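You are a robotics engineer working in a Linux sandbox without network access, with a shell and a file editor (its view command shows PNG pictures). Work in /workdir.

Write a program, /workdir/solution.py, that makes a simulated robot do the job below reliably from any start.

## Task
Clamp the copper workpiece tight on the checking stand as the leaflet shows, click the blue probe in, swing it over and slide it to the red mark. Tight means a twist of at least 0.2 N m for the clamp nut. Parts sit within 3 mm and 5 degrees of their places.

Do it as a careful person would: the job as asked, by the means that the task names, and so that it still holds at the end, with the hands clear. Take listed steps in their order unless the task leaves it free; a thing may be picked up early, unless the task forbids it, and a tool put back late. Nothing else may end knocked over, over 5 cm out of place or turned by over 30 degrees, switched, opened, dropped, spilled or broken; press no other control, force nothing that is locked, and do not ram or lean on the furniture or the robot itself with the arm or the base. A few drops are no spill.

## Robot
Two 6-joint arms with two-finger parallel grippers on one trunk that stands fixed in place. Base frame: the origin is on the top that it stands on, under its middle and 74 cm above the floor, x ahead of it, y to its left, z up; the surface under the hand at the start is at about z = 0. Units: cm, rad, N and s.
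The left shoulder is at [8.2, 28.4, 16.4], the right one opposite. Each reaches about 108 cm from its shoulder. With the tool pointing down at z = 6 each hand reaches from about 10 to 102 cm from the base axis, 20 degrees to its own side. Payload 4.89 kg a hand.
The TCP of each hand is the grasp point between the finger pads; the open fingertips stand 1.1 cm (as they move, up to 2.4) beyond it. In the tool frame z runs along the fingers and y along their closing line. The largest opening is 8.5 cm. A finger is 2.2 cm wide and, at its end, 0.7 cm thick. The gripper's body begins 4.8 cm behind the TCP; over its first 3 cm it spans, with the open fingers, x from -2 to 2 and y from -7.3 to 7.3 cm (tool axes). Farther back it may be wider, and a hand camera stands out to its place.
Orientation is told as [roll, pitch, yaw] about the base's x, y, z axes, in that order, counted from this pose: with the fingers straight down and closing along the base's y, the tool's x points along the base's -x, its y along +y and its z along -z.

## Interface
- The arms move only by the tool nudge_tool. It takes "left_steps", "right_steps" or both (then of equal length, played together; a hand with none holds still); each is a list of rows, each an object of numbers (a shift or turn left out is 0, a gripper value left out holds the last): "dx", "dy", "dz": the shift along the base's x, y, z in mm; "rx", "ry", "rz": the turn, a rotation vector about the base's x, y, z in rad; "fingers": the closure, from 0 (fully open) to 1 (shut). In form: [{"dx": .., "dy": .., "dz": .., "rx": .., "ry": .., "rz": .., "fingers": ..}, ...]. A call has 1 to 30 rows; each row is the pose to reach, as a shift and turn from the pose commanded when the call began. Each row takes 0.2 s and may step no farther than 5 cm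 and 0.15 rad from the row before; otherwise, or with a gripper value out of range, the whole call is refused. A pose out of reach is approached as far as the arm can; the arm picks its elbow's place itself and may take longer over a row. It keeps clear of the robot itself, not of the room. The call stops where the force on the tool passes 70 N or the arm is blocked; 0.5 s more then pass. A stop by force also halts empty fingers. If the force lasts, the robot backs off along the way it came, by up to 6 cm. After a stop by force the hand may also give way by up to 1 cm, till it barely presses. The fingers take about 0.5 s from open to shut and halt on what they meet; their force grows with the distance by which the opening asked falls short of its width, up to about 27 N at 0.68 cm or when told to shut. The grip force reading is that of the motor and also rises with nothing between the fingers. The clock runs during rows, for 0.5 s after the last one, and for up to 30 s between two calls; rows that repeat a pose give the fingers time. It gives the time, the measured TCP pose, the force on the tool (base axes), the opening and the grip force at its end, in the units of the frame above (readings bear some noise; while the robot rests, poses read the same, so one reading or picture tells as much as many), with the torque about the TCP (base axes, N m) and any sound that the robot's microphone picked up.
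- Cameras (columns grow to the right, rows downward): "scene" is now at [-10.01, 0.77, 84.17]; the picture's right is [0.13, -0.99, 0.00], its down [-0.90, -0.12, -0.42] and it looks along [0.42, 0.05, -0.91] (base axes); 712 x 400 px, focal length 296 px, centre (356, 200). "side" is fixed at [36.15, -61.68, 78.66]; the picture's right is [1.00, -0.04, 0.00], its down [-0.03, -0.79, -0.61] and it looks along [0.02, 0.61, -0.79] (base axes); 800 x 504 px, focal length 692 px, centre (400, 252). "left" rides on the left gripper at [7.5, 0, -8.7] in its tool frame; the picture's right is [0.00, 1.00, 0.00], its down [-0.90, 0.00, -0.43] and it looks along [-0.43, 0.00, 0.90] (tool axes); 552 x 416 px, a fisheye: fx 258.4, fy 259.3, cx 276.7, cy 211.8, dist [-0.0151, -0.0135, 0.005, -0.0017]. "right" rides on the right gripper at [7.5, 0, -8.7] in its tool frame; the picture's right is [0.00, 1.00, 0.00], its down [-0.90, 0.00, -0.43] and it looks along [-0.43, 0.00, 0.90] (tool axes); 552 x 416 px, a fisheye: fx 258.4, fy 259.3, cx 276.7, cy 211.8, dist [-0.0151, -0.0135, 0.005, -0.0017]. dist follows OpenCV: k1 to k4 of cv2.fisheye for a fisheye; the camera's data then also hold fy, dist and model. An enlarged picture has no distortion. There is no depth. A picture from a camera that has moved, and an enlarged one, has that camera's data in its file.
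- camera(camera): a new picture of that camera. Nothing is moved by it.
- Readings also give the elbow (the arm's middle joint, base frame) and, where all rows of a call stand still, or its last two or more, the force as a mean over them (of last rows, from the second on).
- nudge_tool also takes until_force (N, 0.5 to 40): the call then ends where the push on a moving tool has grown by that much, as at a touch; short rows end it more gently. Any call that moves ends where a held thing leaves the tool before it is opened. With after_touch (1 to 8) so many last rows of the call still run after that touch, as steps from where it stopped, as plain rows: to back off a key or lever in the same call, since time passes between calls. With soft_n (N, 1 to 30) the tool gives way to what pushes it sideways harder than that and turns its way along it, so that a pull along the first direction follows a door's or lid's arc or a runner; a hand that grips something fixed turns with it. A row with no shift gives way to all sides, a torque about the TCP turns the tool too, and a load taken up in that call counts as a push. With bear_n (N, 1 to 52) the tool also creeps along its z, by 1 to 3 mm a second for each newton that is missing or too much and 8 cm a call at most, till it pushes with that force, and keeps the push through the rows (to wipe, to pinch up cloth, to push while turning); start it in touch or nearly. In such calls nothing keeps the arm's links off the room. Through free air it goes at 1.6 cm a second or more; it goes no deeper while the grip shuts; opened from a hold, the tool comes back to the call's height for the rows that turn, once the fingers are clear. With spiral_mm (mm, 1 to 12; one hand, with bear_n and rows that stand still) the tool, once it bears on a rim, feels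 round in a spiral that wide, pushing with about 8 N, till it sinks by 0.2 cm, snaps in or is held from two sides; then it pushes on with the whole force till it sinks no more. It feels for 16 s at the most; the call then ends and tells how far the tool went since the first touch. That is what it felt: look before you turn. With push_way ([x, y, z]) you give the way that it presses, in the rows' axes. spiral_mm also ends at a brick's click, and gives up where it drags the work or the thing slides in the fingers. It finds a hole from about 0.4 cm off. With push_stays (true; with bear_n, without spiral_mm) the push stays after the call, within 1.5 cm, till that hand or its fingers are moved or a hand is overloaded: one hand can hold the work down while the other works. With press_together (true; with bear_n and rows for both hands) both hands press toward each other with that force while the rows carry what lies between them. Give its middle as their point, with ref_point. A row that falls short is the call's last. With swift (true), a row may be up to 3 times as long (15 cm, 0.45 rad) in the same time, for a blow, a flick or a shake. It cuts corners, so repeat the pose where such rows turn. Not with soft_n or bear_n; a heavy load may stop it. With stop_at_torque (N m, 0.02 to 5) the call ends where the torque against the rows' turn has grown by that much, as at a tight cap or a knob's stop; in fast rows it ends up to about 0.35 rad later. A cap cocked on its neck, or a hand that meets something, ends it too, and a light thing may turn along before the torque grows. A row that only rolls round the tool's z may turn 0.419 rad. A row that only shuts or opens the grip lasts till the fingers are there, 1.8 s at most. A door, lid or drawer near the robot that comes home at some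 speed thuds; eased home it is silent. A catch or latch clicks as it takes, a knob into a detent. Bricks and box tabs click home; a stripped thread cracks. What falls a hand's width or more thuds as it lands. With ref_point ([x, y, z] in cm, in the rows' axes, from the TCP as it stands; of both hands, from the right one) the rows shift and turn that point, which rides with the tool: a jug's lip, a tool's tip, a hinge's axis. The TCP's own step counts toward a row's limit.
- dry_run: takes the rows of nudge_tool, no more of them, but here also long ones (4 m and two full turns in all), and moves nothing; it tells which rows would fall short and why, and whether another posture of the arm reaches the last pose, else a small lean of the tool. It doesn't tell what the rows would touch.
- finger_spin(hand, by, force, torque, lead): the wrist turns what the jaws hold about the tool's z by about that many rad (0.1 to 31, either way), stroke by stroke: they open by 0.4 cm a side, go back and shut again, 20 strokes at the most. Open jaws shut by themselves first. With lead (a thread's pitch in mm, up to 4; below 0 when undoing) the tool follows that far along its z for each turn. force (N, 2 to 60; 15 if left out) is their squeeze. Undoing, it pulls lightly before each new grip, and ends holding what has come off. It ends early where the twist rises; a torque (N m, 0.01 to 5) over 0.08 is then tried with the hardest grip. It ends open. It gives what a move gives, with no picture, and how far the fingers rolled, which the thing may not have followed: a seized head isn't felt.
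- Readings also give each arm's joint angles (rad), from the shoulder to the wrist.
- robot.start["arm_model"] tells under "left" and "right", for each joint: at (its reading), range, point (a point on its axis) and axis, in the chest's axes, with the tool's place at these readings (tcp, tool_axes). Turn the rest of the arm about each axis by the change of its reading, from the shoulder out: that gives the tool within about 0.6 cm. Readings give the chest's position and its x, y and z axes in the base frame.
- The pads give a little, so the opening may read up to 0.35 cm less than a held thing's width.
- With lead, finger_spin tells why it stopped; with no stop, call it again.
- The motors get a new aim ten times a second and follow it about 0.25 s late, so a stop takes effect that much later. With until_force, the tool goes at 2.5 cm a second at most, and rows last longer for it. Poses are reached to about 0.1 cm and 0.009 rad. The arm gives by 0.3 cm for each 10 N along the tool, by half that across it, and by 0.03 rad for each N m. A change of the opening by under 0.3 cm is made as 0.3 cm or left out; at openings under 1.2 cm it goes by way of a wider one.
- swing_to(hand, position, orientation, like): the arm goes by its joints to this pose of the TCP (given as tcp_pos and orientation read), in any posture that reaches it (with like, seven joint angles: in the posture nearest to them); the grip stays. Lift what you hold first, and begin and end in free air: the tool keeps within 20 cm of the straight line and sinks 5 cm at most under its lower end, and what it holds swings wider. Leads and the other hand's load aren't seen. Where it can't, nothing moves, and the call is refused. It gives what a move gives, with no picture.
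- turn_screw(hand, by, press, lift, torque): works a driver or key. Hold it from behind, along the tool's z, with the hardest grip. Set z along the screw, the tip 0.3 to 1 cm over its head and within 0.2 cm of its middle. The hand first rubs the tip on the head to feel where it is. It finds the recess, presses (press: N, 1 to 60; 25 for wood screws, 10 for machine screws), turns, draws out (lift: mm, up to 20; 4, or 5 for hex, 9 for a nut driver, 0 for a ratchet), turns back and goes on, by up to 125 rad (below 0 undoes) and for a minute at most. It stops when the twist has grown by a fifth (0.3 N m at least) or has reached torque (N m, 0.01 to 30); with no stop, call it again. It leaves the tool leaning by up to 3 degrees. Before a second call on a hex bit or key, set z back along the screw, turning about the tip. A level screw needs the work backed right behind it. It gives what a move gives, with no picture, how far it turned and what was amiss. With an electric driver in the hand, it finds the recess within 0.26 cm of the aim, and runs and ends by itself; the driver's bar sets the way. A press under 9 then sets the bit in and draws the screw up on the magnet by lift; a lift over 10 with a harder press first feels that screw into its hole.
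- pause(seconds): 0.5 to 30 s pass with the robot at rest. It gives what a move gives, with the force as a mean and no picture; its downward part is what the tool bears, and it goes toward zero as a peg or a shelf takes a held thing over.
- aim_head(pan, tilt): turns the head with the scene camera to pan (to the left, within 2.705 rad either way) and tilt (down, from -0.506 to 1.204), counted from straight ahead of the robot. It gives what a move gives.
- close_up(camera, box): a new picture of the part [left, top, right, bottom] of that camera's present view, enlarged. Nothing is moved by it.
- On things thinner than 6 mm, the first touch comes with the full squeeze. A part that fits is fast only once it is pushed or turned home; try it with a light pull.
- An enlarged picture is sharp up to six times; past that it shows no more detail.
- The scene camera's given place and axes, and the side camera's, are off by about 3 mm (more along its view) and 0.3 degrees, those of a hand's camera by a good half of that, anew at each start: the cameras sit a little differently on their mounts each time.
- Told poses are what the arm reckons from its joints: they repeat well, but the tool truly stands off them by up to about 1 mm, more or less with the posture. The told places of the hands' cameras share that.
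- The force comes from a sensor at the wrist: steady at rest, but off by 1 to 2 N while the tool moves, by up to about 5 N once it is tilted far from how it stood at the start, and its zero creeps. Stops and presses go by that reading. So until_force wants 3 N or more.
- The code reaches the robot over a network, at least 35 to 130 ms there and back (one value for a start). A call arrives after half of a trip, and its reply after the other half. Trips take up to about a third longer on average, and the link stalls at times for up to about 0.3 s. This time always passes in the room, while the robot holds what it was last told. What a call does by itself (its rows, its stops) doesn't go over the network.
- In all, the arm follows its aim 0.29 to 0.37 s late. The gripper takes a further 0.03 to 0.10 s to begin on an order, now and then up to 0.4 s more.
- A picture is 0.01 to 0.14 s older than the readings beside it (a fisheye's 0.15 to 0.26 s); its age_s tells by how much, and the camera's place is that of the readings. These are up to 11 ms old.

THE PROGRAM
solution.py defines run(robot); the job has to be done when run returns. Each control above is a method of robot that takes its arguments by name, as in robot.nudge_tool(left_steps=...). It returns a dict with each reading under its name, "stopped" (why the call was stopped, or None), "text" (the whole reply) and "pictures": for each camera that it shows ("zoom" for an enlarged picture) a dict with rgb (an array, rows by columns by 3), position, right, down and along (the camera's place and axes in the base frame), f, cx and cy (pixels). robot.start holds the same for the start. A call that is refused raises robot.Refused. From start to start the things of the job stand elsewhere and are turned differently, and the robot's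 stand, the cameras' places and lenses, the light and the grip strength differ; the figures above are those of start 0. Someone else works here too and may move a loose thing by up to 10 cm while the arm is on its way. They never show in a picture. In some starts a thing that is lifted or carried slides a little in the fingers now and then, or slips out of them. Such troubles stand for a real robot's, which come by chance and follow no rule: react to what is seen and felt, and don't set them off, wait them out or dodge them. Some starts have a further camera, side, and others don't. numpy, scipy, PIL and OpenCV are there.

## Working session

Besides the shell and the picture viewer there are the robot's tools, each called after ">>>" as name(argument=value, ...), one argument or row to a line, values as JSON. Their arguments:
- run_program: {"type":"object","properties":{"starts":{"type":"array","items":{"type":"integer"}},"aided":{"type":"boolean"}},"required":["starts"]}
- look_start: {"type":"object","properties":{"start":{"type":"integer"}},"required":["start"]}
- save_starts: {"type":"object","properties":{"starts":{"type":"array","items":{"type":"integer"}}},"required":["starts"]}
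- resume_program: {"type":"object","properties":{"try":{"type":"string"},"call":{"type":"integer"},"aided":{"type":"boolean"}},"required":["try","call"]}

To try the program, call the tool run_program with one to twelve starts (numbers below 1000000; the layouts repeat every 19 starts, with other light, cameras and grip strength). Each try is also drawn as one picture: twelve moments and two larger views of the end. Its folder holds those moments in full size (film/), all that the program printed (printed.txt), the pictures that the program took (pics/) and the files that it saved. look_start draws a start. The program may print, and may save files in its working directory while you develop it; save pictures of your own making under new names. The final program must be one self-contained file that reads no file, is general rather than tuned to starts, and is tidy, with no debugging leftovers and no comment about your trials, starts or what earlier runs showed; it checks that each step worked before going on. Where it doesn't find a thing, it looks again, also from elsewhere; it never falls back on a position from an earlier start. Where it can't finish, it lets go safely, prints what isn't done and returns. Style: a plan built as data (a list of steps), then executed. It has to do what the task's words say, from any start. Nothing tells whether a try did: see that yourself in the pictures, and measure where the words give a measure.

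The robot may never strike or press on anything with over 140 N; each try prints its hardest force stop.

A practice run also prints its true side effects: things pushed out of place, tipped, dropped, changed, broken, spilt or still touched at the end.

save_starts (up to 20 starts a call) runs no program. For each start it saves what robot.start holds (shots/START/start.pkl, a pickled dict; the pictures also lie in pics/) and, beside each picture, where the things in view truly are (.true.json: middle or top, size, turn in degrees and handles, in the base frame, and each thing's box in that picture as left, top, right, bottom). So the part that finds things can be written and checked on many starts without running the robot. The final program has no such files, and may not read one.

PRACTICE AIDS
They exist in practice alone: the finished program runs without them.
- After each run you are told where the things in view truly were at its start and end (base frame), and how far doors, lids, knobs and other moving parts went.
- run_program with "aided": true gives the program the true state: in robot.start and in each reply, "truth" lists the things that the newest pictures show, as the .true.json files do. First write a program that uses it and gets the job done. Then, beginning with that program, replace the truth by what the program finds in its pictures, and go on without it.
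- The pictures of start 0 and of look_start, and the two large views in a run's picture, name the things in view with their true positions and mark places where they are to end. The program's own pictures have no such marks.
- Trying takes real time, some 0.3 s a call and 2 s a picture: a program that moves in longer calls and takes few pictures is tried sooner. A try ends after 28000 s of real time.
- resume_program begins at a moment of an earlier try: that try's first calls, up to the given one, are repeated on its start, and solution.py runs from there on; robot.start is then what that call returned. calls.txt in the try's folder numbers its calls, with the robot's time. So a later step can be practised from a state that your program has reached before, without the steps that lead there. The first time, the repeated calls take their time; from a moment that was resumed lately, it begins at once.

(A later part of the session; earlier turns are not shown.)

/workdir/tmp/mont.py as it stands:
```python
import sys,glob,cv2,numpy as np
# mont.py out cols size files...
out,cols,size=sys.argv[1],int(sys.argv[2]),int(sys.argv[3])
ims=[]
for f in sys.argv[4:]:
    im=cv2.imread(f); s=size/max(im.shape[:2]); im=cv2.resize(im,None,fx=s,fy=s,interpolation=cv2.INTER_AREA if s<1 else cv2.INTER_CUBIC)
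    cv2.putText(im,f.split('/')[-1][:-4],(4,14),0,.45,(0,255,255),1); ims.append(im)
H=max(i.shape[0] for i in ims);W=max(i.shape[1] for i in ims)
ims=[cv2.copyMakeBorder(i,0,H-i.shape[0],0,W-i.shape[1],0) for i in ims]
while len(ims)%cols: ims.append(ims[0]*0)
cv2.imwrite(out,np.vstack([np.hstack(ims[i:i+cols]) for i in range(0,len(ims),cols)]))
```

>>> run_program(
  starts=[644,645,646,647,648,649,650,651,652,653,654,655],
)

```text
start 644: the program ran to its end; ended at 776 s after 353 calls; force stops 0; side effects: none; picture: runs/077_start644/film.png
truly, at the start (base frame, cm): locating pin middle [27.0, -8.4, 1.5], turned -107.0 degrees; locating pin middle [38.7, 12.3, 1.5], turned 9.0 degrees; copper test workpiece middle [19.0, -2.1, 0.8], turned -94.0 degrees; clamp washer middle [44.5, 10.5, 2.1], turned -90.0 degrees; clamp nut middle [31.7, 7.3, 0.8], turned 102.0 degrees; gauging probe middle [27.0, -23.0, 6.6], turned -90.0 degrees; swing arm middle [42.3, -15.3, 8.0], turned to 80.0 degrees (shut 0.0, open 80.0); probe slide middle [40.9, -16.8, 7.9], slid to 0.0 (shut 0.0, open 4.2); probe leaflet middle [60.6, -3.1, 13.3], turned -90.0 degrees; notebook middle [60.0, 35.0, 0.7], turned -84.0 degrees; scrap tray middle [36.0, -45.8, 1.5], turned -90.0 degrees; clogged element middle [41.0, -57.0, 2.8], turned -90.0 degrees
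truly, at the end (base frame, cm): locating pin middle [33.0, -0.7, 2.1], turned -35.0 degrees; locating pin middle [33.0, -10.3, 2.1], turned 9.0 degrees; copper test workpiece middle [33.0, -5.4, 2.8], turned -90.0 degrees; clamp washer middle [33.0, -3.9, 3.4], turned -150.0 degrees; clamp nut middle [33.0, -3.9, 4.3], turned -60.0 degrees; gauging probe middle [33.0, -7.7, 9.8], turned -170.0 degrees; swing arm middle [37.6, -10.1, 8.0], turned to 0.1 degrees (shut 0.0, open 80.0); probe slide middle [33.0, -9.1, 7.9], slid to 2.76 (shut 0.0, open 4.2); probe leaflet middle [60.6, -3.1, 13.3], turned -90.0 degrees
truly, parts that move: swing arm turns from 0 (shut) to 80 (open) degrees: 80 at the start, -0 to 80 on the way, 0.1 at the end; probe slide slides from 0 (shut) to 42 (open) mm: 0 at the start, 0 to 27.6 on the way, 27.6 at the end
Done: find the checking stand.
Done: put in the first pin.
Done: put in the second pin.
Done: lay the workpiece on the pins.
Done: put the washer on the stud.
Done: screw the nut on.
Done: tighten the nut.
Done: put the probe in its socket.
Done: see that the probe has clicked in.
Done: swing the probe over.
Done: slide the probe to the red mark.
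Done: see that the probe is still in.
Done: clear the hands.
The job is done.

start 645: the program ran to its end; ended at 838 s after 397 calls; force stops 0; side effects: none; picture: runs/077_start645/film.png
truly, at the start (base frame, cm): locating pin middle [42.8, 19.0, 1.5], turned -2.0 degrees; locating pin middle [13.8, -17.8, 1.5], turned -48.0 degrees; copper test workpiece middle [9.1, 17.5, 0.8], turned 87.0 degrees; clamp washer middle [39.5, 5.5, 2.1], turned -90.0 degrees; clamp nut middle [19.1, -5.3, 0.8], turned 45.0 degrees; gauging probe middle [22.0, -28.0, 6.6], turned -90.0 degrees; probe leaflet middle [56.4, -3.3, 13.3], turned -91.0 degrees; swing arm middle [37.3, -20.3, 8.0], turned to 80.0 degrees (shut 0.0, open 80.0); notebook middle [55.0, 30.0, 0.7], turned -84.0 degrees; probe slide middle [35.9, -21.8, 7.9], slid to 0.0 (shut 0.0, open 4.2)
truly, at the end (base frame, cm): locating pin middle [28.0, -15.3, 2.1], turned -4.0 degrees; locating pin middle [28.0, -5.7, 2.1], turned 22.0 degrees; copper test workpiece middle [28.0, -10.4, 2.8], turned -90.0 degrees; clamp washer middle [28.0, -8.9, 3.4], turned -138.0 degrees; clamp nut middle [28.0, -8.9, 4.3], turned -133.0 degrees; gauging probe middle [27.9, -12.7, 9.8], turned -113.0 degrees; swing arm middle [32.6, -15.1, 8.0], turned to 0.1 degrees (shut 0.0, open 80.0); probe slide middle [27.9, -14.1, 7.9], slid to 2.87 (shut 0.0, open 4.2); probe leaflet middle [56.4, -3.3, 13.3], turned -91.0 degrees; notebook middle [55.0, 30.0, 0.7], turned -84.0 degrees
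truly, parts that move: swing arm turns from 0 (shut) to 80 (open) degrees: 80 at the start, -0 to 80 on the way, 0.1 at the end; probe slide slides from 0 (shut) to 42 (open) mm: 0 at the start, 0 to 28.7 on the way, 28.7 at the end
Done: find the checking stand.
Done: put in the first pin.
Done: put in the second pin.
Done: lay the workpiece on the pins.
Done: put the washer on the stud.
Done: screw the nut on.
Done: tighten the nut.
Done: put the probe in its socket.
Done: see that the probe has clicked in.
Done: swing the probe over.
Done: slide the probe to the red mark.
Done: see that the probe is still in.
Done: clear the hands.
The job is done.

start 646: the program ran to its end; ended at 855 s after 415 calls; force stops 0; side effects: none; picture: runs/077_start646/film.png
truly, at the start (base frame, cm): locating pin middle [25.7, 2.0, 1.5], turned 126.0 degrees; locating pin middle [15.8, -13.4, 1.5], turned -63.0 degrees; copper test workpiece middle [22.8, -8.9, 0.8], turned -103.0 degrees; clamp washer middle [44.5, 10.5, 2.1], turned -90.0 degrees; clamp nut middle [24.5, 27.4, 0.8], turned -8.0 degrees; gauging probe middle [27.0, -23.0, 6.6], turned -90.0 degrees; probe leaflet middle [57.9, -9.2, 13.3], turned -90.0 degrees; swing arm middle [42.3, -15.3, 8.0], turned to 80.0 degrees (shut 0.0, open 80.0); probe slide middle [40.9, -16.8, 7.9], slid to 0.0 (shut 0.0, open 4.2); notebook middle [60.0, 35.0, 0.7], turned -84.0 degrees
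truly, at the end (base frame, cm): locating pin middle [33.0, -10.3, 2.1], turned 124.0 degrees; locating pin middle [33.0, -0.7, 2.1], turned 7.0 degrees; copper test workpiece middle [33.0, -5.4, 2.8], turned -90.0 degrees; clamp washer middle [33.0, -3.9, 3.4], turned -172.0 degrees; clamp nut middle [33.0, -3.9, 4.3], turned 145.0 degrees; gauging probe middle [33.0, -7.8, 9.8], turned -169.0 degrees; probe leaflet middle [57.9, -9.2, 13.3], turned -90.0 degrees; swing arm middle [37.6, -10.1, 8.0], turned to 0.4 degrees (shut 0.0, open 80.0); probe slide middle [33.0, -9.1, 7.9], slid to 2.81 (shut 0.0, open 4.2)
truly, parts that move: swing arm turns from 0 (shut) to 80 (open) degrees: 80 at the start, -0 to 80 on the way, 0.4 at the end; probe slide slides from 0 (shut) to 42 (open) mm: 0 at the start, 0 to 28.1 on the way, 28.1 at the end
Done: find the checking stand.
Done: put in the first pin.
Done: put in the second pin.
Done: lay the workpiece on the pins.
Done: put the washer on the stud.
Setback while trying to screw the nut on: the fingers did not get round the nut.
Done: screw the nut on.
Done: tighten the nut.
Done: put the probe in its socket.
Done: see that the probe has clicked in.
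Done: swing the probe over.
Done: slide the probe to the red mark.
Done: see that the probe is still in.
Done: clear the hands.
The job is done.

start 647: the program ran to its end; ended at 780 s after 376 calls; force stops 0; side effects: none; picture: runs/077_start647/film.png
truly, at the start (base frame, cm): locating pin middle [15.1, -9.7, 1.5], turned 178.0 degrees; locating pin middle [22.9, -2.1, 1.5], turned -150.0 degrees; copper test workpiece middle [17.3, 6.2, 0.8], turned -111.0 degrees; clamp washer middle [44.5, 5.5, 2.1], turned -90.0 degrees; clamp nut middle [36.4, 17.6, 0.8], turned -95.0 degrees; gauging probe middle [27.0, -28.0, 6.6], turned -90.0 degrees; swing arm middle [42.3, -20.3, 8.0], turned to 80.0 degrees (shut 0.0, open 80.0); probe slide middle [40.9, -21.8, 7.9], slid to 0.0 (shut 0.0, open 4.2); probe leaflet middle [60.6, -5.5, 13.3], turned -88.0 degrees; notebook middle [60.0, 30.0, 0.7], turned -84.0 degrees; scrap tray middle [36.0, -50.8, 1.5], turned -90.0 degrees
truly, at the end (base frame, cm): locating pin middle [33.0, -15.3, 2.1], turned -180.0 degrees; locating pin middle [33.0, -5.7, 2.1], turned 146.0 degrees; copper test workpiece middle [33.0, -10.4, 2.8], turned -90.0 degrees; clamp washer middle [33.0, -8.9, 3.4], turned -139.0 degrees; clamp nut middle [33.0, -8.9, 4.3], turned 94.0 degrees; gauging probe middle [32.9, -12.7, 9.8], turned -170.0 degrees; swing arm middle [37.6, -15.1, 8.0], turned to 0.2 degrees (shut 0.0, open 80.0); probe slide middle [32.9, -14.1, 7.9], slid to 2.88 (shut 0.0, open 4.2); probe leaflet middle [60.6, -5.5, 13.3], turned -88.0 degrees
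truly, parts that move: swing arm turns from 0 (shut) to 80 (open) degrees: 80 at the start, -0 to 80 on the way, 0.2 at the end; probe slide slides from 0 (shut) to 42 (open) mm: 0 at the start, 0 to 28.8 on the way, 28.8 at the end
Setback while trying to find the checking stand: the right camera does not show the stand clearly.
Done: find the checking stand.
Done: put in the first pin.
Done: put in the second pin.
Done: lay the workpiece on the pins.
Done: put the washer on the stud.
Done: screw the nut on.
Done: tighten the nut.
Done: put the probe in its socket.
Done: see that the probe has clicked in.
Done: swing the probe over.
Done: slide the probe to the red mark.
Done: see that the probe is still in.
Done: clear the hands.
The job is done.

start 648: the program ran to its end; ended at 697 s after 344 calls; force stops 0; side effects: none; picture: runs/077_start648/film.png
truly, at the start (base frame, cm): locating pin middle [20.2, -3.2, 1.5], turned 68.0 degrees; locating pin middle [29.3, -16.7, 1.5], turned 95.0 degrees; copper test workpiece middle [18.5, 14.2, 0.8], turned -24.0 degrees; clamp washer middle [44.5, 10.5, 2.1], turned -90.0 degrees; clamp nut middle [48.1, 20.5, 0.8], turned -152.0 degrees; gauging probe middle [27.0, -23.0, 6.6], turned -90.0 degrees; probe leaflet middle [57.9, -11.9, 13.3], turned -88.0 degrees; swing arm middle [42.3, -15.3, 8.0], turned to 80.0 degrees (shut 0.0, open 80.0); probe slide middle [40.9, -16.8, 7.9], slid to 0.0 (shut 0.0, open 4.2); notebook middle [60.0, 35.0, 0.7], turned -84.0 degrees
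truly, at the end (base frame, cm): locating pin middle [33.0, -0.7, 2.1], turned 114.0 degrees; locating pin middle [33.0, -10.3, 2.1], turned 98.0 degrees; copper test workpiece middle [33.0, -5.4, 2.8], turned -90.0 degrees; clamp washer middle [33.0, -3.9, 3.4], turned -148.0 degrees; clamp nut middle [33.0, -3.9, 4.3], turned 39.0 degrees; gauging probe middle [33.0, -7.7, 9.8], turned -170.0 degrees; probe leaflet middle [57.9, -11.9, 13.3], turned -88.0 degrees; swing arm middle [37.6, -10.1, 8.0], turned to 0.1 degrees (shut 0.0, open 80.0); probe slide middle [33.0, -9.1, 7.9], slid to 2.76 (shut 0.0, open 4.2)
truly, parts that move: swing arm turns from 0 (shut) to 80 (open) degrees: 80 at the start, -0 to 80 on the way, 0.1 at the end; probe slide slides from 0 (shut) to 42 (open) mm: 0 at the start, 0 to 27.6 on the way, 27.6 at the end
Done: find the checking stand.
Done: put in the first pin.
Done: put in the second pin.
Done: lay the workpiece on the pins.
Done: put the washer on the stud.
Done: screw the nut on.
Done: tighten the nut.
Done: put the probe in its socket.
Done: see that the probe has clicked in.
Done: swing the probe over.
Done: slide the probe to the red mark.
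Done: see that the probe is still in.
Done: clear the hands.
The job is done.

start 649: the program ran to its end; ended at 785 s after 356 calls; force stops 0; side effects: none; picture: runs/077_start649/film.png
truly, at the start (base frame, cm): locating pin middle [35.7, 9.6, 1.5], turned -165.0 degrees; locating pin middle [20.5, -13.6, 1.5], turned -37.0 degrees; copper test workpiece middle [33.5, 27.7, 0.8], turned -6.0 degrees; clamp washer middle [44.5, 10.5, 2.1], turned -90.0 degrees; clamp nut middle [23.7, 3.5, 0.8], turned -105.0 degrees; gauging probe middle [27.0, -23.0, 6.6], turned -90.0 degrees; probe leaflet middle [59.5, -5.9, 13.3], turned -91.0 degrees; swing arm middle [42.3, -15.3, 8.0], turned to 80.0 degrees (shut 0.0, open 80.0); probe slide middle [40.9, -16.8, 7.9], slid to 0.0 (shut 0.0, open 4.2); notebook middle [60.0, 35.0, 0.7], turned -84.0 degrees
truly, at the end (base frame, cm): locating pin middle [33.0, -10.3, 2.1], turned -165.0 degrees; locating pin middle [33.0, -0.7, 2.1], turned 33.0 degrees; copper test workpiece middle [33.0, -5.5, 2.8], turned -90.0 degrees; clamp washer middle [33.0, -3.9, 3.4], turned -149.0 degrees; clamp nut middle [33.0, -3.9, 4.3], turned 93.0 degrees; gauging probe middle [33.0, -7.7, 9.8], turned -170.0 degrees; swing arm middle [37.6, -10.1, 8.0], turned to 0.1 degrees (shut 0.0, open 80.0); probe leaflet middle [59.5, -5.9, 13.3], turned -91.0 degrees; probe slide middle [33.0, -9.1, 7.9], slid to 2.83 (shut 0.0, open 4.2)
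truly, parts that move: swing arm turns from 0 (shut) to 80 (open) degrees: 80 at the start, -0 to 80 on the way, 0.1 at the end; probe slide slides from 0 (shut) to 42 (open) mm: 0 at the start, 0 to 28.3 on the way, 28.3 at the end
Done: find the checking stand.
Done: put in the first pin.
Done: put in the second pin.
Done: lay the workpiece on the pins.
Done: put the washer on the stud.
Done: screw the nut on.
Done: tighten the nut.
Done: put the probe in its socket.
Done: see that the probe has clicked in.
Done: swing the probe over.
Done: slide the probe to the red mark.
Done: see that the probe is still in.
Done: clear the hands.
The job is done.

start 650: the program ran to its end; ended at 832 s after 413 calls; force stops 0; side effects: none; picture: runs/077_start650/film.png
truly, at the start (base frame, cm): locating pin middle [26.1, -9.7, 1.5], turned 64.0 degrees; locating pin middle [41.1, 7.8, 1.5], turned -87.0 degrees; copper test workpiece middle [12.3, 8.2, 0.8], turned 45.0 degrees; clamp washer middle [44.5, 10.5, 2.1], turned -90.0 degrees; clamp nut middle [21.0, 1.5, 0.8], turned 89.0 degrees; gauging probe middle [27.0, -23.0, 6.6], turned -90.0 degrees; probe leaflet middle [60.4, -14.8, 13.3], turned -96.0 degrees; swing arm middle [42.3, -15.3, 8.0], turned to 80.0 degrees (shut 0.0, open 80.0); probe slide middle [40.9, -16.8, 7.9], slid to 0.0 (shut 0.0, open 4.2); notebook middle [60.0, 35.0, 0.7], turned -84.0 degrees
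truly, at the end (base frame, cm): locating pin middle [33.0, -10.3, 2.1], turned 63.0 degrees; locating pin middle [33.0, -0.7, 2.1], turned 179.0 degrees; copper test workpiece middle [33.0, -5.6, 2.8], turned -90.0 degrees; clamp washer middle [33.0, -3.9, 3.4], turned -148.0 degrees; clamp nut middle [33.0, -3.9, 4.3], turned -80.0 degrees; gauging probe middle [32.9, -7.7, 9.8], turned -170.0 degrees; probe leaflet middle [60.4, -14.8, 13.3], turned -96.0 degrees; swing arm middle [37.6, -10.1, 8.0], turned to 0.1 degrees (shut 0.0, open 80.0); probe slide middle [32.9, -9.1, 7.9], slid to 2.87 (shut 0.0, open 4.2)
truly, parts that move: swing arm turns from 0 (shut) to 80 (open) degrees: 80 at the start, -0 to 80 on the way, 0.1 at the end; probe slide slides from 0 (shut) to 42 (open) mm: 0 at the start, 0 to 28.7 on the way, 28.7 at the end
Done: find the checking stand.
Done: put in the first pin.
Done: put in the second pin.
Setback while trying to lay the workpiece on the pins: the fingers did not get round the workpiece.
Done: lay the workpiece on the pins.
Done: put the washer on the stud.
Done: screw the nut on.
Done: tighten the nut.
Done: put the probe in its socket.
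Done: see that the probe has clicked in.
Done: swing the probe over.
Done: slide the probe to the red mark.
Done: see that the probe is still in.
Done: clear the hands.
The job is done.

start 651: the program ran to its end; ended at 795 s after 388 calls; force stops 0; side effects: none; picture: runs/077_start651/film.png
truly, at the start (base frame, cm): locating pin middle [36.0, 34.3, 1.5], turned 78.0 degrees; locating pin middle [27.8, 26.8, 1.5], turned -104.0 degrees; copper test workpiece middle [17.7, 6.1, 0.8], turned -111.0 degrees; clamp washer middle [39.5, 15.5, 2.1], turned -90.0 degrees; clamp nut middle [47.2, 17.9, 0.8], turned 7.0 degrees; gauging probe middle [22.0, -18.0, 6.6], turned -90.0 degrees; swing arm middle [37.3, -10.3, 8.0], turned to 80.0 degrees (shut 0.0, open 80.0); probe slide middle [35.9, -11.8, 7.9], slid to 0.0 (shut 0.0, open 4.2); probe leaflet middle [52.8, -12.8, 13.3], turned -96.0 degrees; notebook middle [55.0, 40.0, 0.7], turned -84.0 degrees
truly, at the end (base frame, cm): locating pin middle [28.0, -5.3, 2.1], turned 79.0 degrees; locating pin middle [28.0, 4.3, 2.1], turned -170.0 degrees; copper test workpiece middle [28.0, -0.4, 2.8], turned -90.0 degrees; clamp washer middle [28.0, 1.1, 3.4], turned -149.0 degrees; clamp nut middle [28.0, 1.1, 4.3], turned 162.0 degrees; gauging probe middle [28.1, -2.7, 9.8], turned -171.0 degrees; probe leaflet middle [52.8, -12.8, 13.3], turned -96.0 degrees; swing arm middle [32.6, -5.1, 8.0], turned to 0.1 degrees (shut 0.0, open 80.0)
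truly, parts that move: swing arm turns from 0 (shut) to 80 (open) degrees: 80 at the start, -0 to 80 on the way, 0.1 at the end; probe slide slides from 0 (shut) to 42 (open) mm: 0 at the start, 0 to 27.4 on the way, 27.4 at the end
Done: find the checking stand.
Done: put in the first pin.
Done: put in the second pin.
Done: lay the workpiece on the pins.
Done: put the washer on the stud.
Done: screw the nut on.
Done: tighten the nut.
Done: put the probe in its socket.
Done: see that the probe has clicked in.
Done: swing the probe over.
Done: slide the probe to the red mark.
Done: see that the probe is still in.
Done: clear the hands.
The job is done.

start 652: the program ran to its end; ended at 1031 s after 395 calls; force stops 0; side effects: none; picture: runs/077_start652/film.png
truly, at the start (base frame, cm): locating pin middle [41.4, 12.3, 1.5], turned -6.0 degrees; locating pin middle [22.0, -12.5, 0.5], turned -117.0 degrees; copper test workpiece middle [26.2, 23.1, 0.8], turned -79.0 degrees; clamp washer middle [39.5, 5.5, 2.1], turned -90.0 degrees; clamp nut middle [32.3, 3.1, 0.8], turned 31.0 degrees; gauging probe middle [22.0, -28.0, 6.6], turned -90.0 degrees; probe leaflet middle [55.5, -13.2, 13.3], turned -90.0 degrees; notebook middle [55.0, 30.0, 0.7], turned -84.0 degrees; swing arm middle [37.3, -20.3, 8.0], turned to 80.0 degrees (shut 0.0, open 80.0); probe slide middle [35.9, -21.8, 7.9], slid to 0.0 (shut 0.0, open 4.2)
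truly, at the end (base frame, cm): locating pin middle [28.0, -15.3, 2.1], turned -9.0 degrees; locating pin middle [28.0, -5.7, 2.1], turned -101.0 degrees; copper test workpiece middle [28.0, -10.4, 2.8], turned -90.0 degrees; clamp washer middle [28.0, -8.9, 3.4], turned -140.0 degrees; clamp nut middle [28.0, -8.9, 4.3], turned -140.0 degrees; gauging probe middle [28.0, -12.7, 9.8], turned -170.0 degrees; probe leaflet middle [55.5, -13.2, 13.3], turned -90.0 degrees; swing arm middle [32.6, -15.1, 8.0], turned to 0.1 degrees (shut 0.0, open 80.0); probe slide middle [28.0, -14.1, 7.9], slid to 2.84 (shut 0.0, open 4.2); notebook middle [55.0, 30.0, 0.7], turned -84.0 degrees
truly, parts that move: swing arm turns from 0 (shut) to 80 (open) degrees: 80 at the start, -0 to 80 on the way, 0.1 at the end; probe slide slides from 0 (shut) to 42 (open) mm: 0 at the start, 0 to 28.4 on the way, 28.4 at the end
Done: find the checking stand.
Done: put in the first pin.
Done: put in the second pin.
Done: lay the workpiece on the pins.
Done: put the washer on the stud.
Done: screw the nut on.
Done: tighten the nut.
Done: put the probe in its socket.
Done: see that the probe has clicked in.
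Done: swing the probe over.
Done: slide the probe to the red mark.
Done: see that the probe is still in.
Done: clear the hands.
The job is done.

start 653: the program ran to its end; ended at 1034 s after 434 calls; force stops 0; side effects: none; picture: runs/077_start653/film.png
truly, at the start (base frame, cm): locating pin middle [25.8, 21.8, 1.5], turned -112.0 degrees; locating pin middle [44.2, 16.4, 1.5], turned 36.0 degrees; copper test workpiece middle [19.9, -13.2, 0.8], turned -49.0 degrees; clamp washer middle [44.5, 10.5, 2.1], turned -90.0 degrees; clamp nut middle [10.0, -1.2, 0.8], turned 76.0 degrees; gauging probe middle [27.0, -23.0, 6.6], turned -90.0 degrees; notebook middle [60.0, 35.0, 0.7], turned -84.0 degrees; probe leaflet middle [58.2, 1.3, 13.3], turned -91.0 degrees; swing arm middle [42.3, -15.3, 8.0], turned to 80.0 degrees (shut 0.0, open 80.0); probe slide middle [40.9, -16.8, 7.9], slid to 0.0 (shut 0.0, open 4.2)
truly, at the end (base frame, cm): locating pin middle [33.0, -0.7, 2.1], turned -180.0 degrees; locating pin middle [33.0, -10.3, 2.1], turned 34.0 degrees; copper test workpiece middle [33.0, -5.5, 2.8], turned -90.0 degrees; clamp washer middle [33.0, -3.9, 3.4], turned -174.0 degrees; clamp nut middle [33.0, -3.9, 4.3], turned -74.0 degrees; gauging probe middle [33.0, -7.7, 9.8], turned -171.0 degrees; swing arm middle [37.6, -10.1, 8.0], turned to 0.1 degrees (shut 0.0, open 80.0); probe slide middle [33.0, -9.1, 7.9], slid to 2.79 (shut 0.0, open 4.2); probe leaflet middle [58.2, 1.3, 13.3], turned -91.0 degrees
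truly, parts that move: swing arm turns from 0 (shut) to 80 (open) degrees: 80 at the start, -0 to 80 on the way, 0.1 at the end; probe slide slides from 0 (shut) to 42 (open) mm: 0 at the start, 0 to 27.9 on the way, 27.9 at the end
Done: find the checking stand.
Done: put in the first pin.
Done: put in the second pin.
Done: lay the workpiece on the pins.
Done: put the washer on the stud.
Setback while trying to screw the nut on: the fingers did not get round the nut.
Done: screw the nut on.
Done: tighten the nut.
Done: put the probe in its socket.
Done: see that the probe has clicked in.
Done: swing the probe over.
Done: slide the probe to the red mark.
Done: see that the probe is still in.
Done: clear the hands.
The job is done.

start 654: the program ran to its end; ended at 805 s after 355 calls; force stops 0; side effects: none; picture: runs/077_start654/film.png
truly, at the start (base frame, cm): locating pin middle [56.7, 18.7, 1.5], turned -136.0 degrees; locating pin middle [37.2, -22.4, 1.5], turned -1.0 degrees; copper test workpiece middle [15.7, 2.0, 0.8], turned -165.0 degrees; clamp washer middle [44.5, 5.5, 2.1], turned -90.0 degrees; clamp nut middle [26.2, -4.7, 0.8], turned 55.0 degrees; gauging probe middle [27.0, -28.0, 6.6], turned -90.0 degrees; probe leaflet middle [60.7, -8.4, 13.3], turned -93.0 degrees; swing arm middle [42.3, -20.3, 8.0], turned to 80.0 degrees (shut 0.0, open 80.0); probe slide middle [40.9, -21.8, 7.9], slid to 0.0 (shut 0.0, open 4.2); notebook middle [60.0, 30.0, 0.7], turned -84.0 degrees
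truly, at the end (base frame, cm): locating pin middle [33.0, -5.7, 2.1], turned -160.0 degrees; locating pin middle [33.0, -15.3, 2.1], turned -1.0 degrees; copper test workpiece middle [33.0, -10.4, 2.8], turned -90.0 degrees; clamp washer middle [33.0, -8.8, 3.4], turned -138.0 degrees; clamp nut middle [33.0, -8.9, 4.3], turned -99.0 degrees; gauging probe middle [33.0, -12.7, 9.8], turned -170.0 degrees; swing arm middle [37.6, -15.1, 8.0], turned to 0.1 degrees (shut 0.0, open 80.0); probe slide middle [33.0, -14.1, 7.9], slid to 2.79 (shut 0.0, open 4.2); probe leaflet middle [60.7, -8.4, 13.3], turned -93.0 degrees
truly, parts that move: swing arm turns from 0 (shut) to 80 (open) degrees: 80 at the start, -0 to 80 on the way, 0.1 at the end; probe slide slides from 0 (shut) to 42 (open) mm: 0 at the start, 0 to 27.9 on the way, 27.9 at the end
Done: find the checking stand.
Done: put in the first pin.
Done: put in the second pin.
Done: lay the workpiece on the pins.
Done: put the washer on the stud.
Done: screw the nut on.
Done: tighten the nut.
Done: put the probe in its socket.
Done: see that the probe has clicked in.
Done: swing the probe over.
Done: slide the probe to the red mark.
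Done: see that the probe is still in.
Done: clear the hands.
The job is done.

start 655: the program ran to its end; ended at 1072 s after 486 calls; force stops 0; side effects: none; picture: runs/077_start655/film.png
truly, at the start (base frame, cm): locating pin middle [29.5, -20.8, 1.5], turned -46.0 degrees; locating pin middle [23.1, -6.2, 1.5], turned 158.0 degrees; copper test workpiece middle [26.1, 17.3, 0.8], turned -26.0 degrees; clamp washer middle [44.5, 5.5, 2.1], turned -90.0 degrees; clamp nut middle [34.4, 1.0, 0.8], turned 109.0 degrees; gauging probe middle [27.0, -28.0, 6.6], turned -90.0 degrees; probe leaflet middle [59.6, -2.6, 13.3], turned -97.0 degrees; swing arm middle [42.3, -20.3, 8.0], turned to 80.0 degrees (shut 0.0, open 80.0); probe slide middle [40.9, -21.8, 7.9], slid to 0.0 (shut 0.0, open 4.2); notebook middle [60.0, 30.0, 0.7], turned -84.0 degrees; scrap tray middle [36.0, -50.8, 1.5], turned -90.0 degrees; clogged element middle [41.0, -62.0, 2.8], turned -90.0 degrees
truly, at the end (base frame, cm): locating pin middle [33.0, -5.7, 2.1], turned 176.0 degrees; locating pin middle [33.0, -15.3, 2.1], turned 156.0 degrees; copper test workpiece middle [33.0, -10.5, 2.8], turned -90.0 degrees; clamp washer middle [33.0, -8.9, 3.4], turned -140.0 degrees; clamp nut middle [33.0, -8.9, 4.3], turned -50.0 degrees; gauging probe middle [33.0, -12.7, 9.8], turned -170.0 degrees; swing arm middle [37.6, -15.1, 8.0], turned to 0.1 degrees (shut 0.0, open 80.0); probe slide middle [33.0, -14.1, 7.9], slid to 2.79 (shut 0.0, open 4.2); probe leaflet middle [59.6, -2.6, 13.3], turned -97.0 degrees
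truly, parts that move: swing arm turns from 0 (shut) to 80 (open) degrees: 80 at the start, -0 to 80 on the way, 0.1 at the end; probe slide slides from 0 (shut) to 42 (open) mm: 0 at the start, 0 to 27.9 on the way, 27.9 at the end
Done: find the checking stand.
Done: put in the first pin.
Setback while trying to put in the second pin: the pin has slipped in the fingers.
Setback while trying to put in the second pin: the right hand was stopped on its way: stopped in row 8 (right hand): the held thing left the tool; the commanded pose is now the measured one.
Done: put in the second pin.
Done: lay the workpiece on the pins.
Done: put the washer on the stud.
Done: screw the nut on.
Done: tighten the nut.
Done: put the probe in its socket.
Done: see that the probe has clicked in.
Done: swing the probe over.
Done: slide the probe to the red mark.
Done: see that the probe is still in.
Done: clear the hands.
The job is done.
```

```bash
cd /workdir; md5sum solution.py tmp/final_D.py; F=""; for s in 644 645 646 647 648 649 650 651 652 653 654 655; do f=$(ls runs/077_start$s/pics/*_zoom.png | awk -F/ '{print $NF, $0}' | sort -n | tail -2 | head -1 | cut -d' ' -f2); F="$F $f"; done; echo $F; python3 tmp/mont.py tmp/m.png 4 340 $F; sed -n '/def tighten/,/def click_in/p' solution.py
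```

```text
2ecbd86ab90f20d3e2df7f36f4d94165  solution.py
2ecbd86ab90f20d3e2df7f36f4d94165  tmp/final_D.py
runs/077_start644/pics/384_zoom.png runs/077_start645/pics/425_zoom.png runs/077_start646/pics/449_zoom.png runs/077_start647/pics/406_zoom.png runs/077_start648/pics/373_zoom.png runs/077_start649/pics/386_zoom.png runs/077_start650/pics/444_zoom.png runs/077_start651/pics/421_zoom.png runs/077_start652/pics/425_zoom.png runs/077_start653/pics/467_zoom.png runs/077_start654/pics/382_zoom.png runs/077_start655/pics/519_zoom.png
    def tighten(self, needed):
        """Turn the nut on till it resists, then give it hard strokes, and try it with that twist.

        Fingers that slip at little more than that twist take a deeper hold.
        """
        nut = self.bench.place_of(NUT)
        hand = min(self.hands, key=lambda hand: np.linalg.norm(hand.pose[:3] - nut[:3]))
        grips = with_yaws((nut[:3] + (finger_reach(2.6) - 0.58) * UP)[None], around(1.6, 0.2))
        hand.open_to(3.8)
        index = self.approach(hand, grips, backed(grips, 3), 0, 3.8, self.bench.solids(but=nut))
        if index is None or hand.feel(grips[index]) > 0.3:
            raise Trouble("the fingers do not get round the nut")

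        def strokes(depth, angle, torque):
            hand.settle(pose_of(grips[index, :3] - depth * UP, hand.pose[3]))
            return hand.spin(angle, 60, torque)

        for _ in range(5):
            self.twist = self.twist or strokes(0, 12, FIRM_TWIST)
        deepest = 0.22 if self.twist > 1.5 * needed else 0.38
        for depth in (0.22, deepest, deepest):
            if strokes(depth, 2.5, FIRM_TWIST) >= FIRM_TWIST:
                break
        self.twist = max(self.twist, strokes(0, 1, needed))
        self.withdraw(hand)
        if self.twist < needed:
            raise Trouble(f"the nut has not been felt to take a twist of {needed} N m")
        if not self.sees_in_seat(hand, NUT, nut):
            raise Trouble("the nut is not down on the washer")

    def watch_swing_arm(self, hand):
        """Read the arm's angle with a hand's camera; returns the view and the arm's frame."""
        bench = self.bench
        view = hand.look(point_on(bench.arm_frame(), (-7, 0, SCALE_TOP)), 9)
        score, frame = bench.find_swing_arm(view)
        if score < 0.45:
            raise Trouble("the swing arm is not to be seen clearly")
        bench.set_swing(frame[3] - bench.stand[3], bench.travel)
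        return view, frame

    def bring_probe(self, seat):
        """Fetch the probe; if it may have fallen under the swing arm, turn that aside."""
        bench = self.bench
        try:
            return self.bring(PROBE, lambda _: seat.on(bench.slide_frame()), seat.entry + 3)
        except OutOfReach:
            if bench.swing > 2 * SWUNG_ASIDE:
                self.lose_track(seat.on(bench.slide_frame()))
                bench.doubted = []
                self.swing_toward(SWUNG_ASIDE)
            raise

    def click_in(self, seat):
```

View /workdir/tmp/m.png

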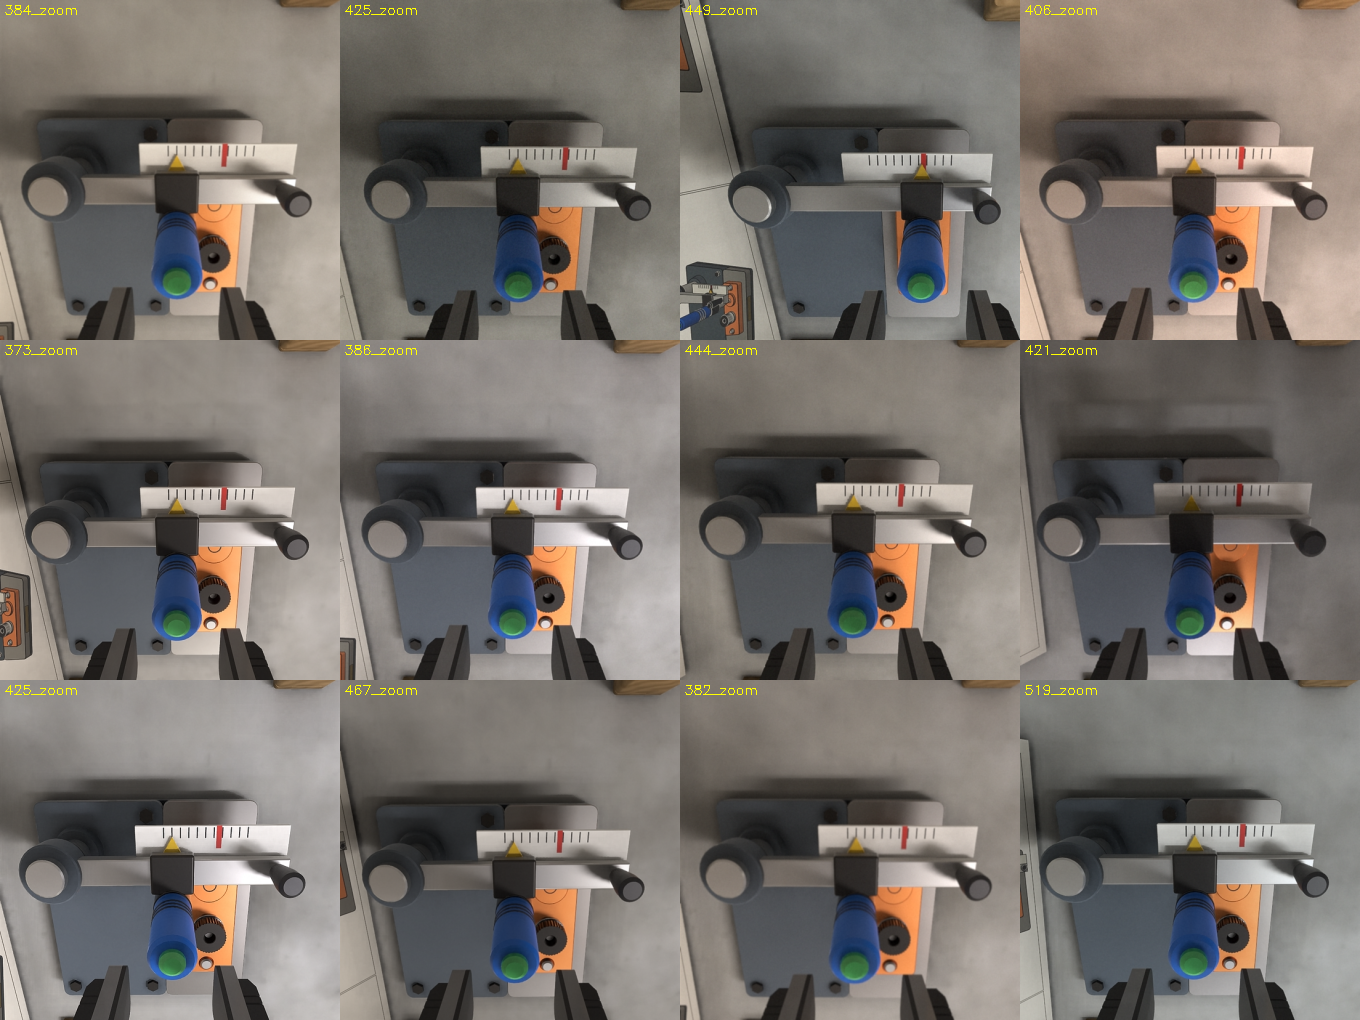

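View /workdir/runs/077_start655/film.png

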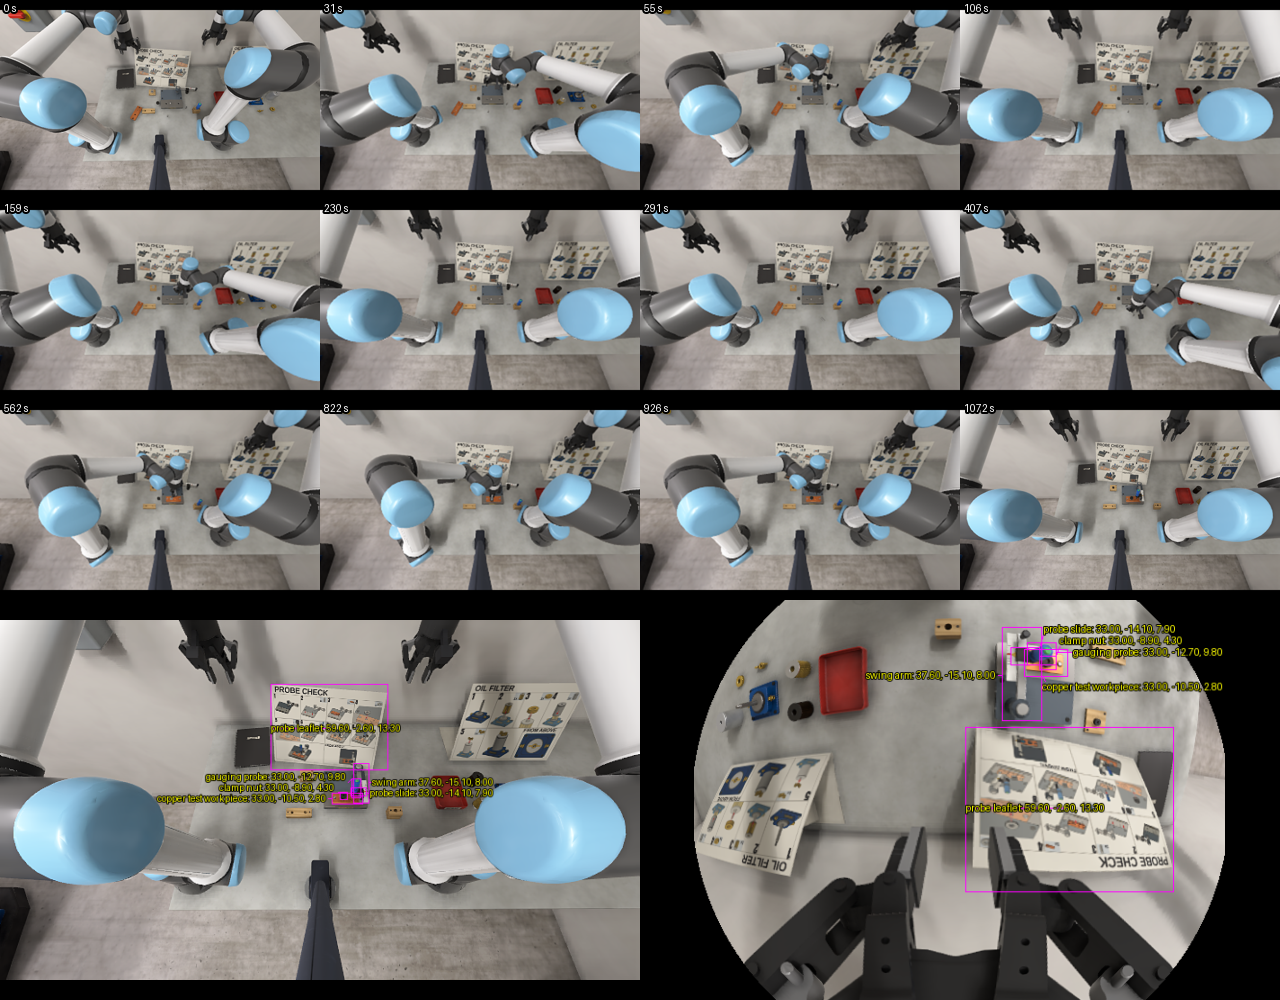

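```bash
cd /workdir; F=""; for s in 644 645 646 647 648 649 650 651 652 653 654 655; do f=$(ls runs/077_start$s/pics/*_zoom.png | awk -F/ '{print $NF, $0}' | sort -n | tail -1 | cut -d' ' -f2); F="$F $f"; done; python3 tmp/mont.py tmp/m.png 4 340 $F; cmp solution.py runs/077_start655/solution.py && echo same
```

```text
same
```

View /workdir/tmp/m.png

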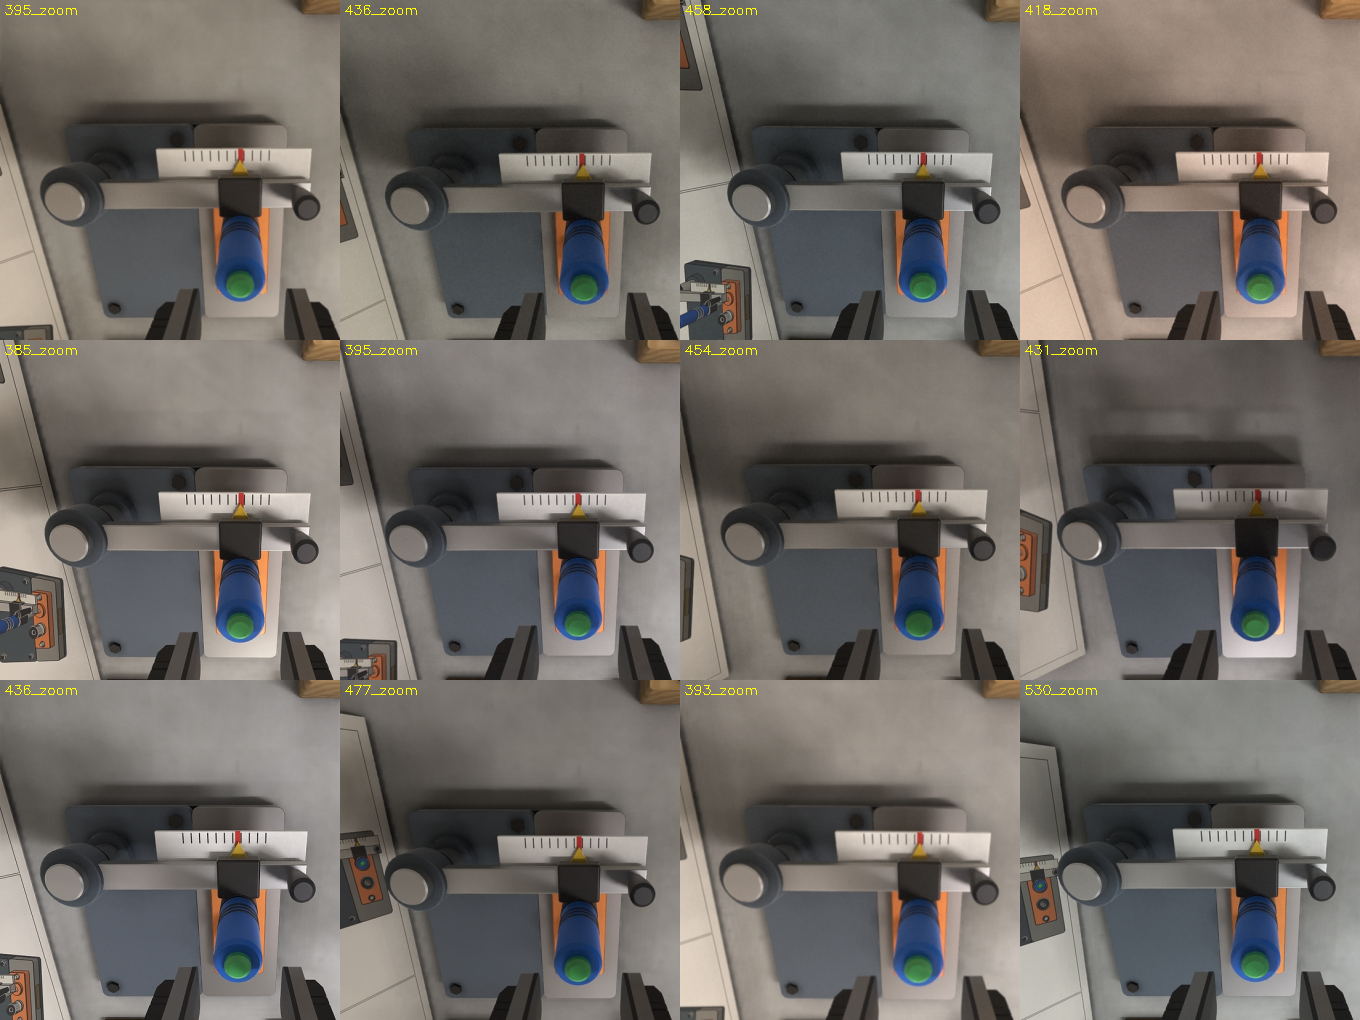

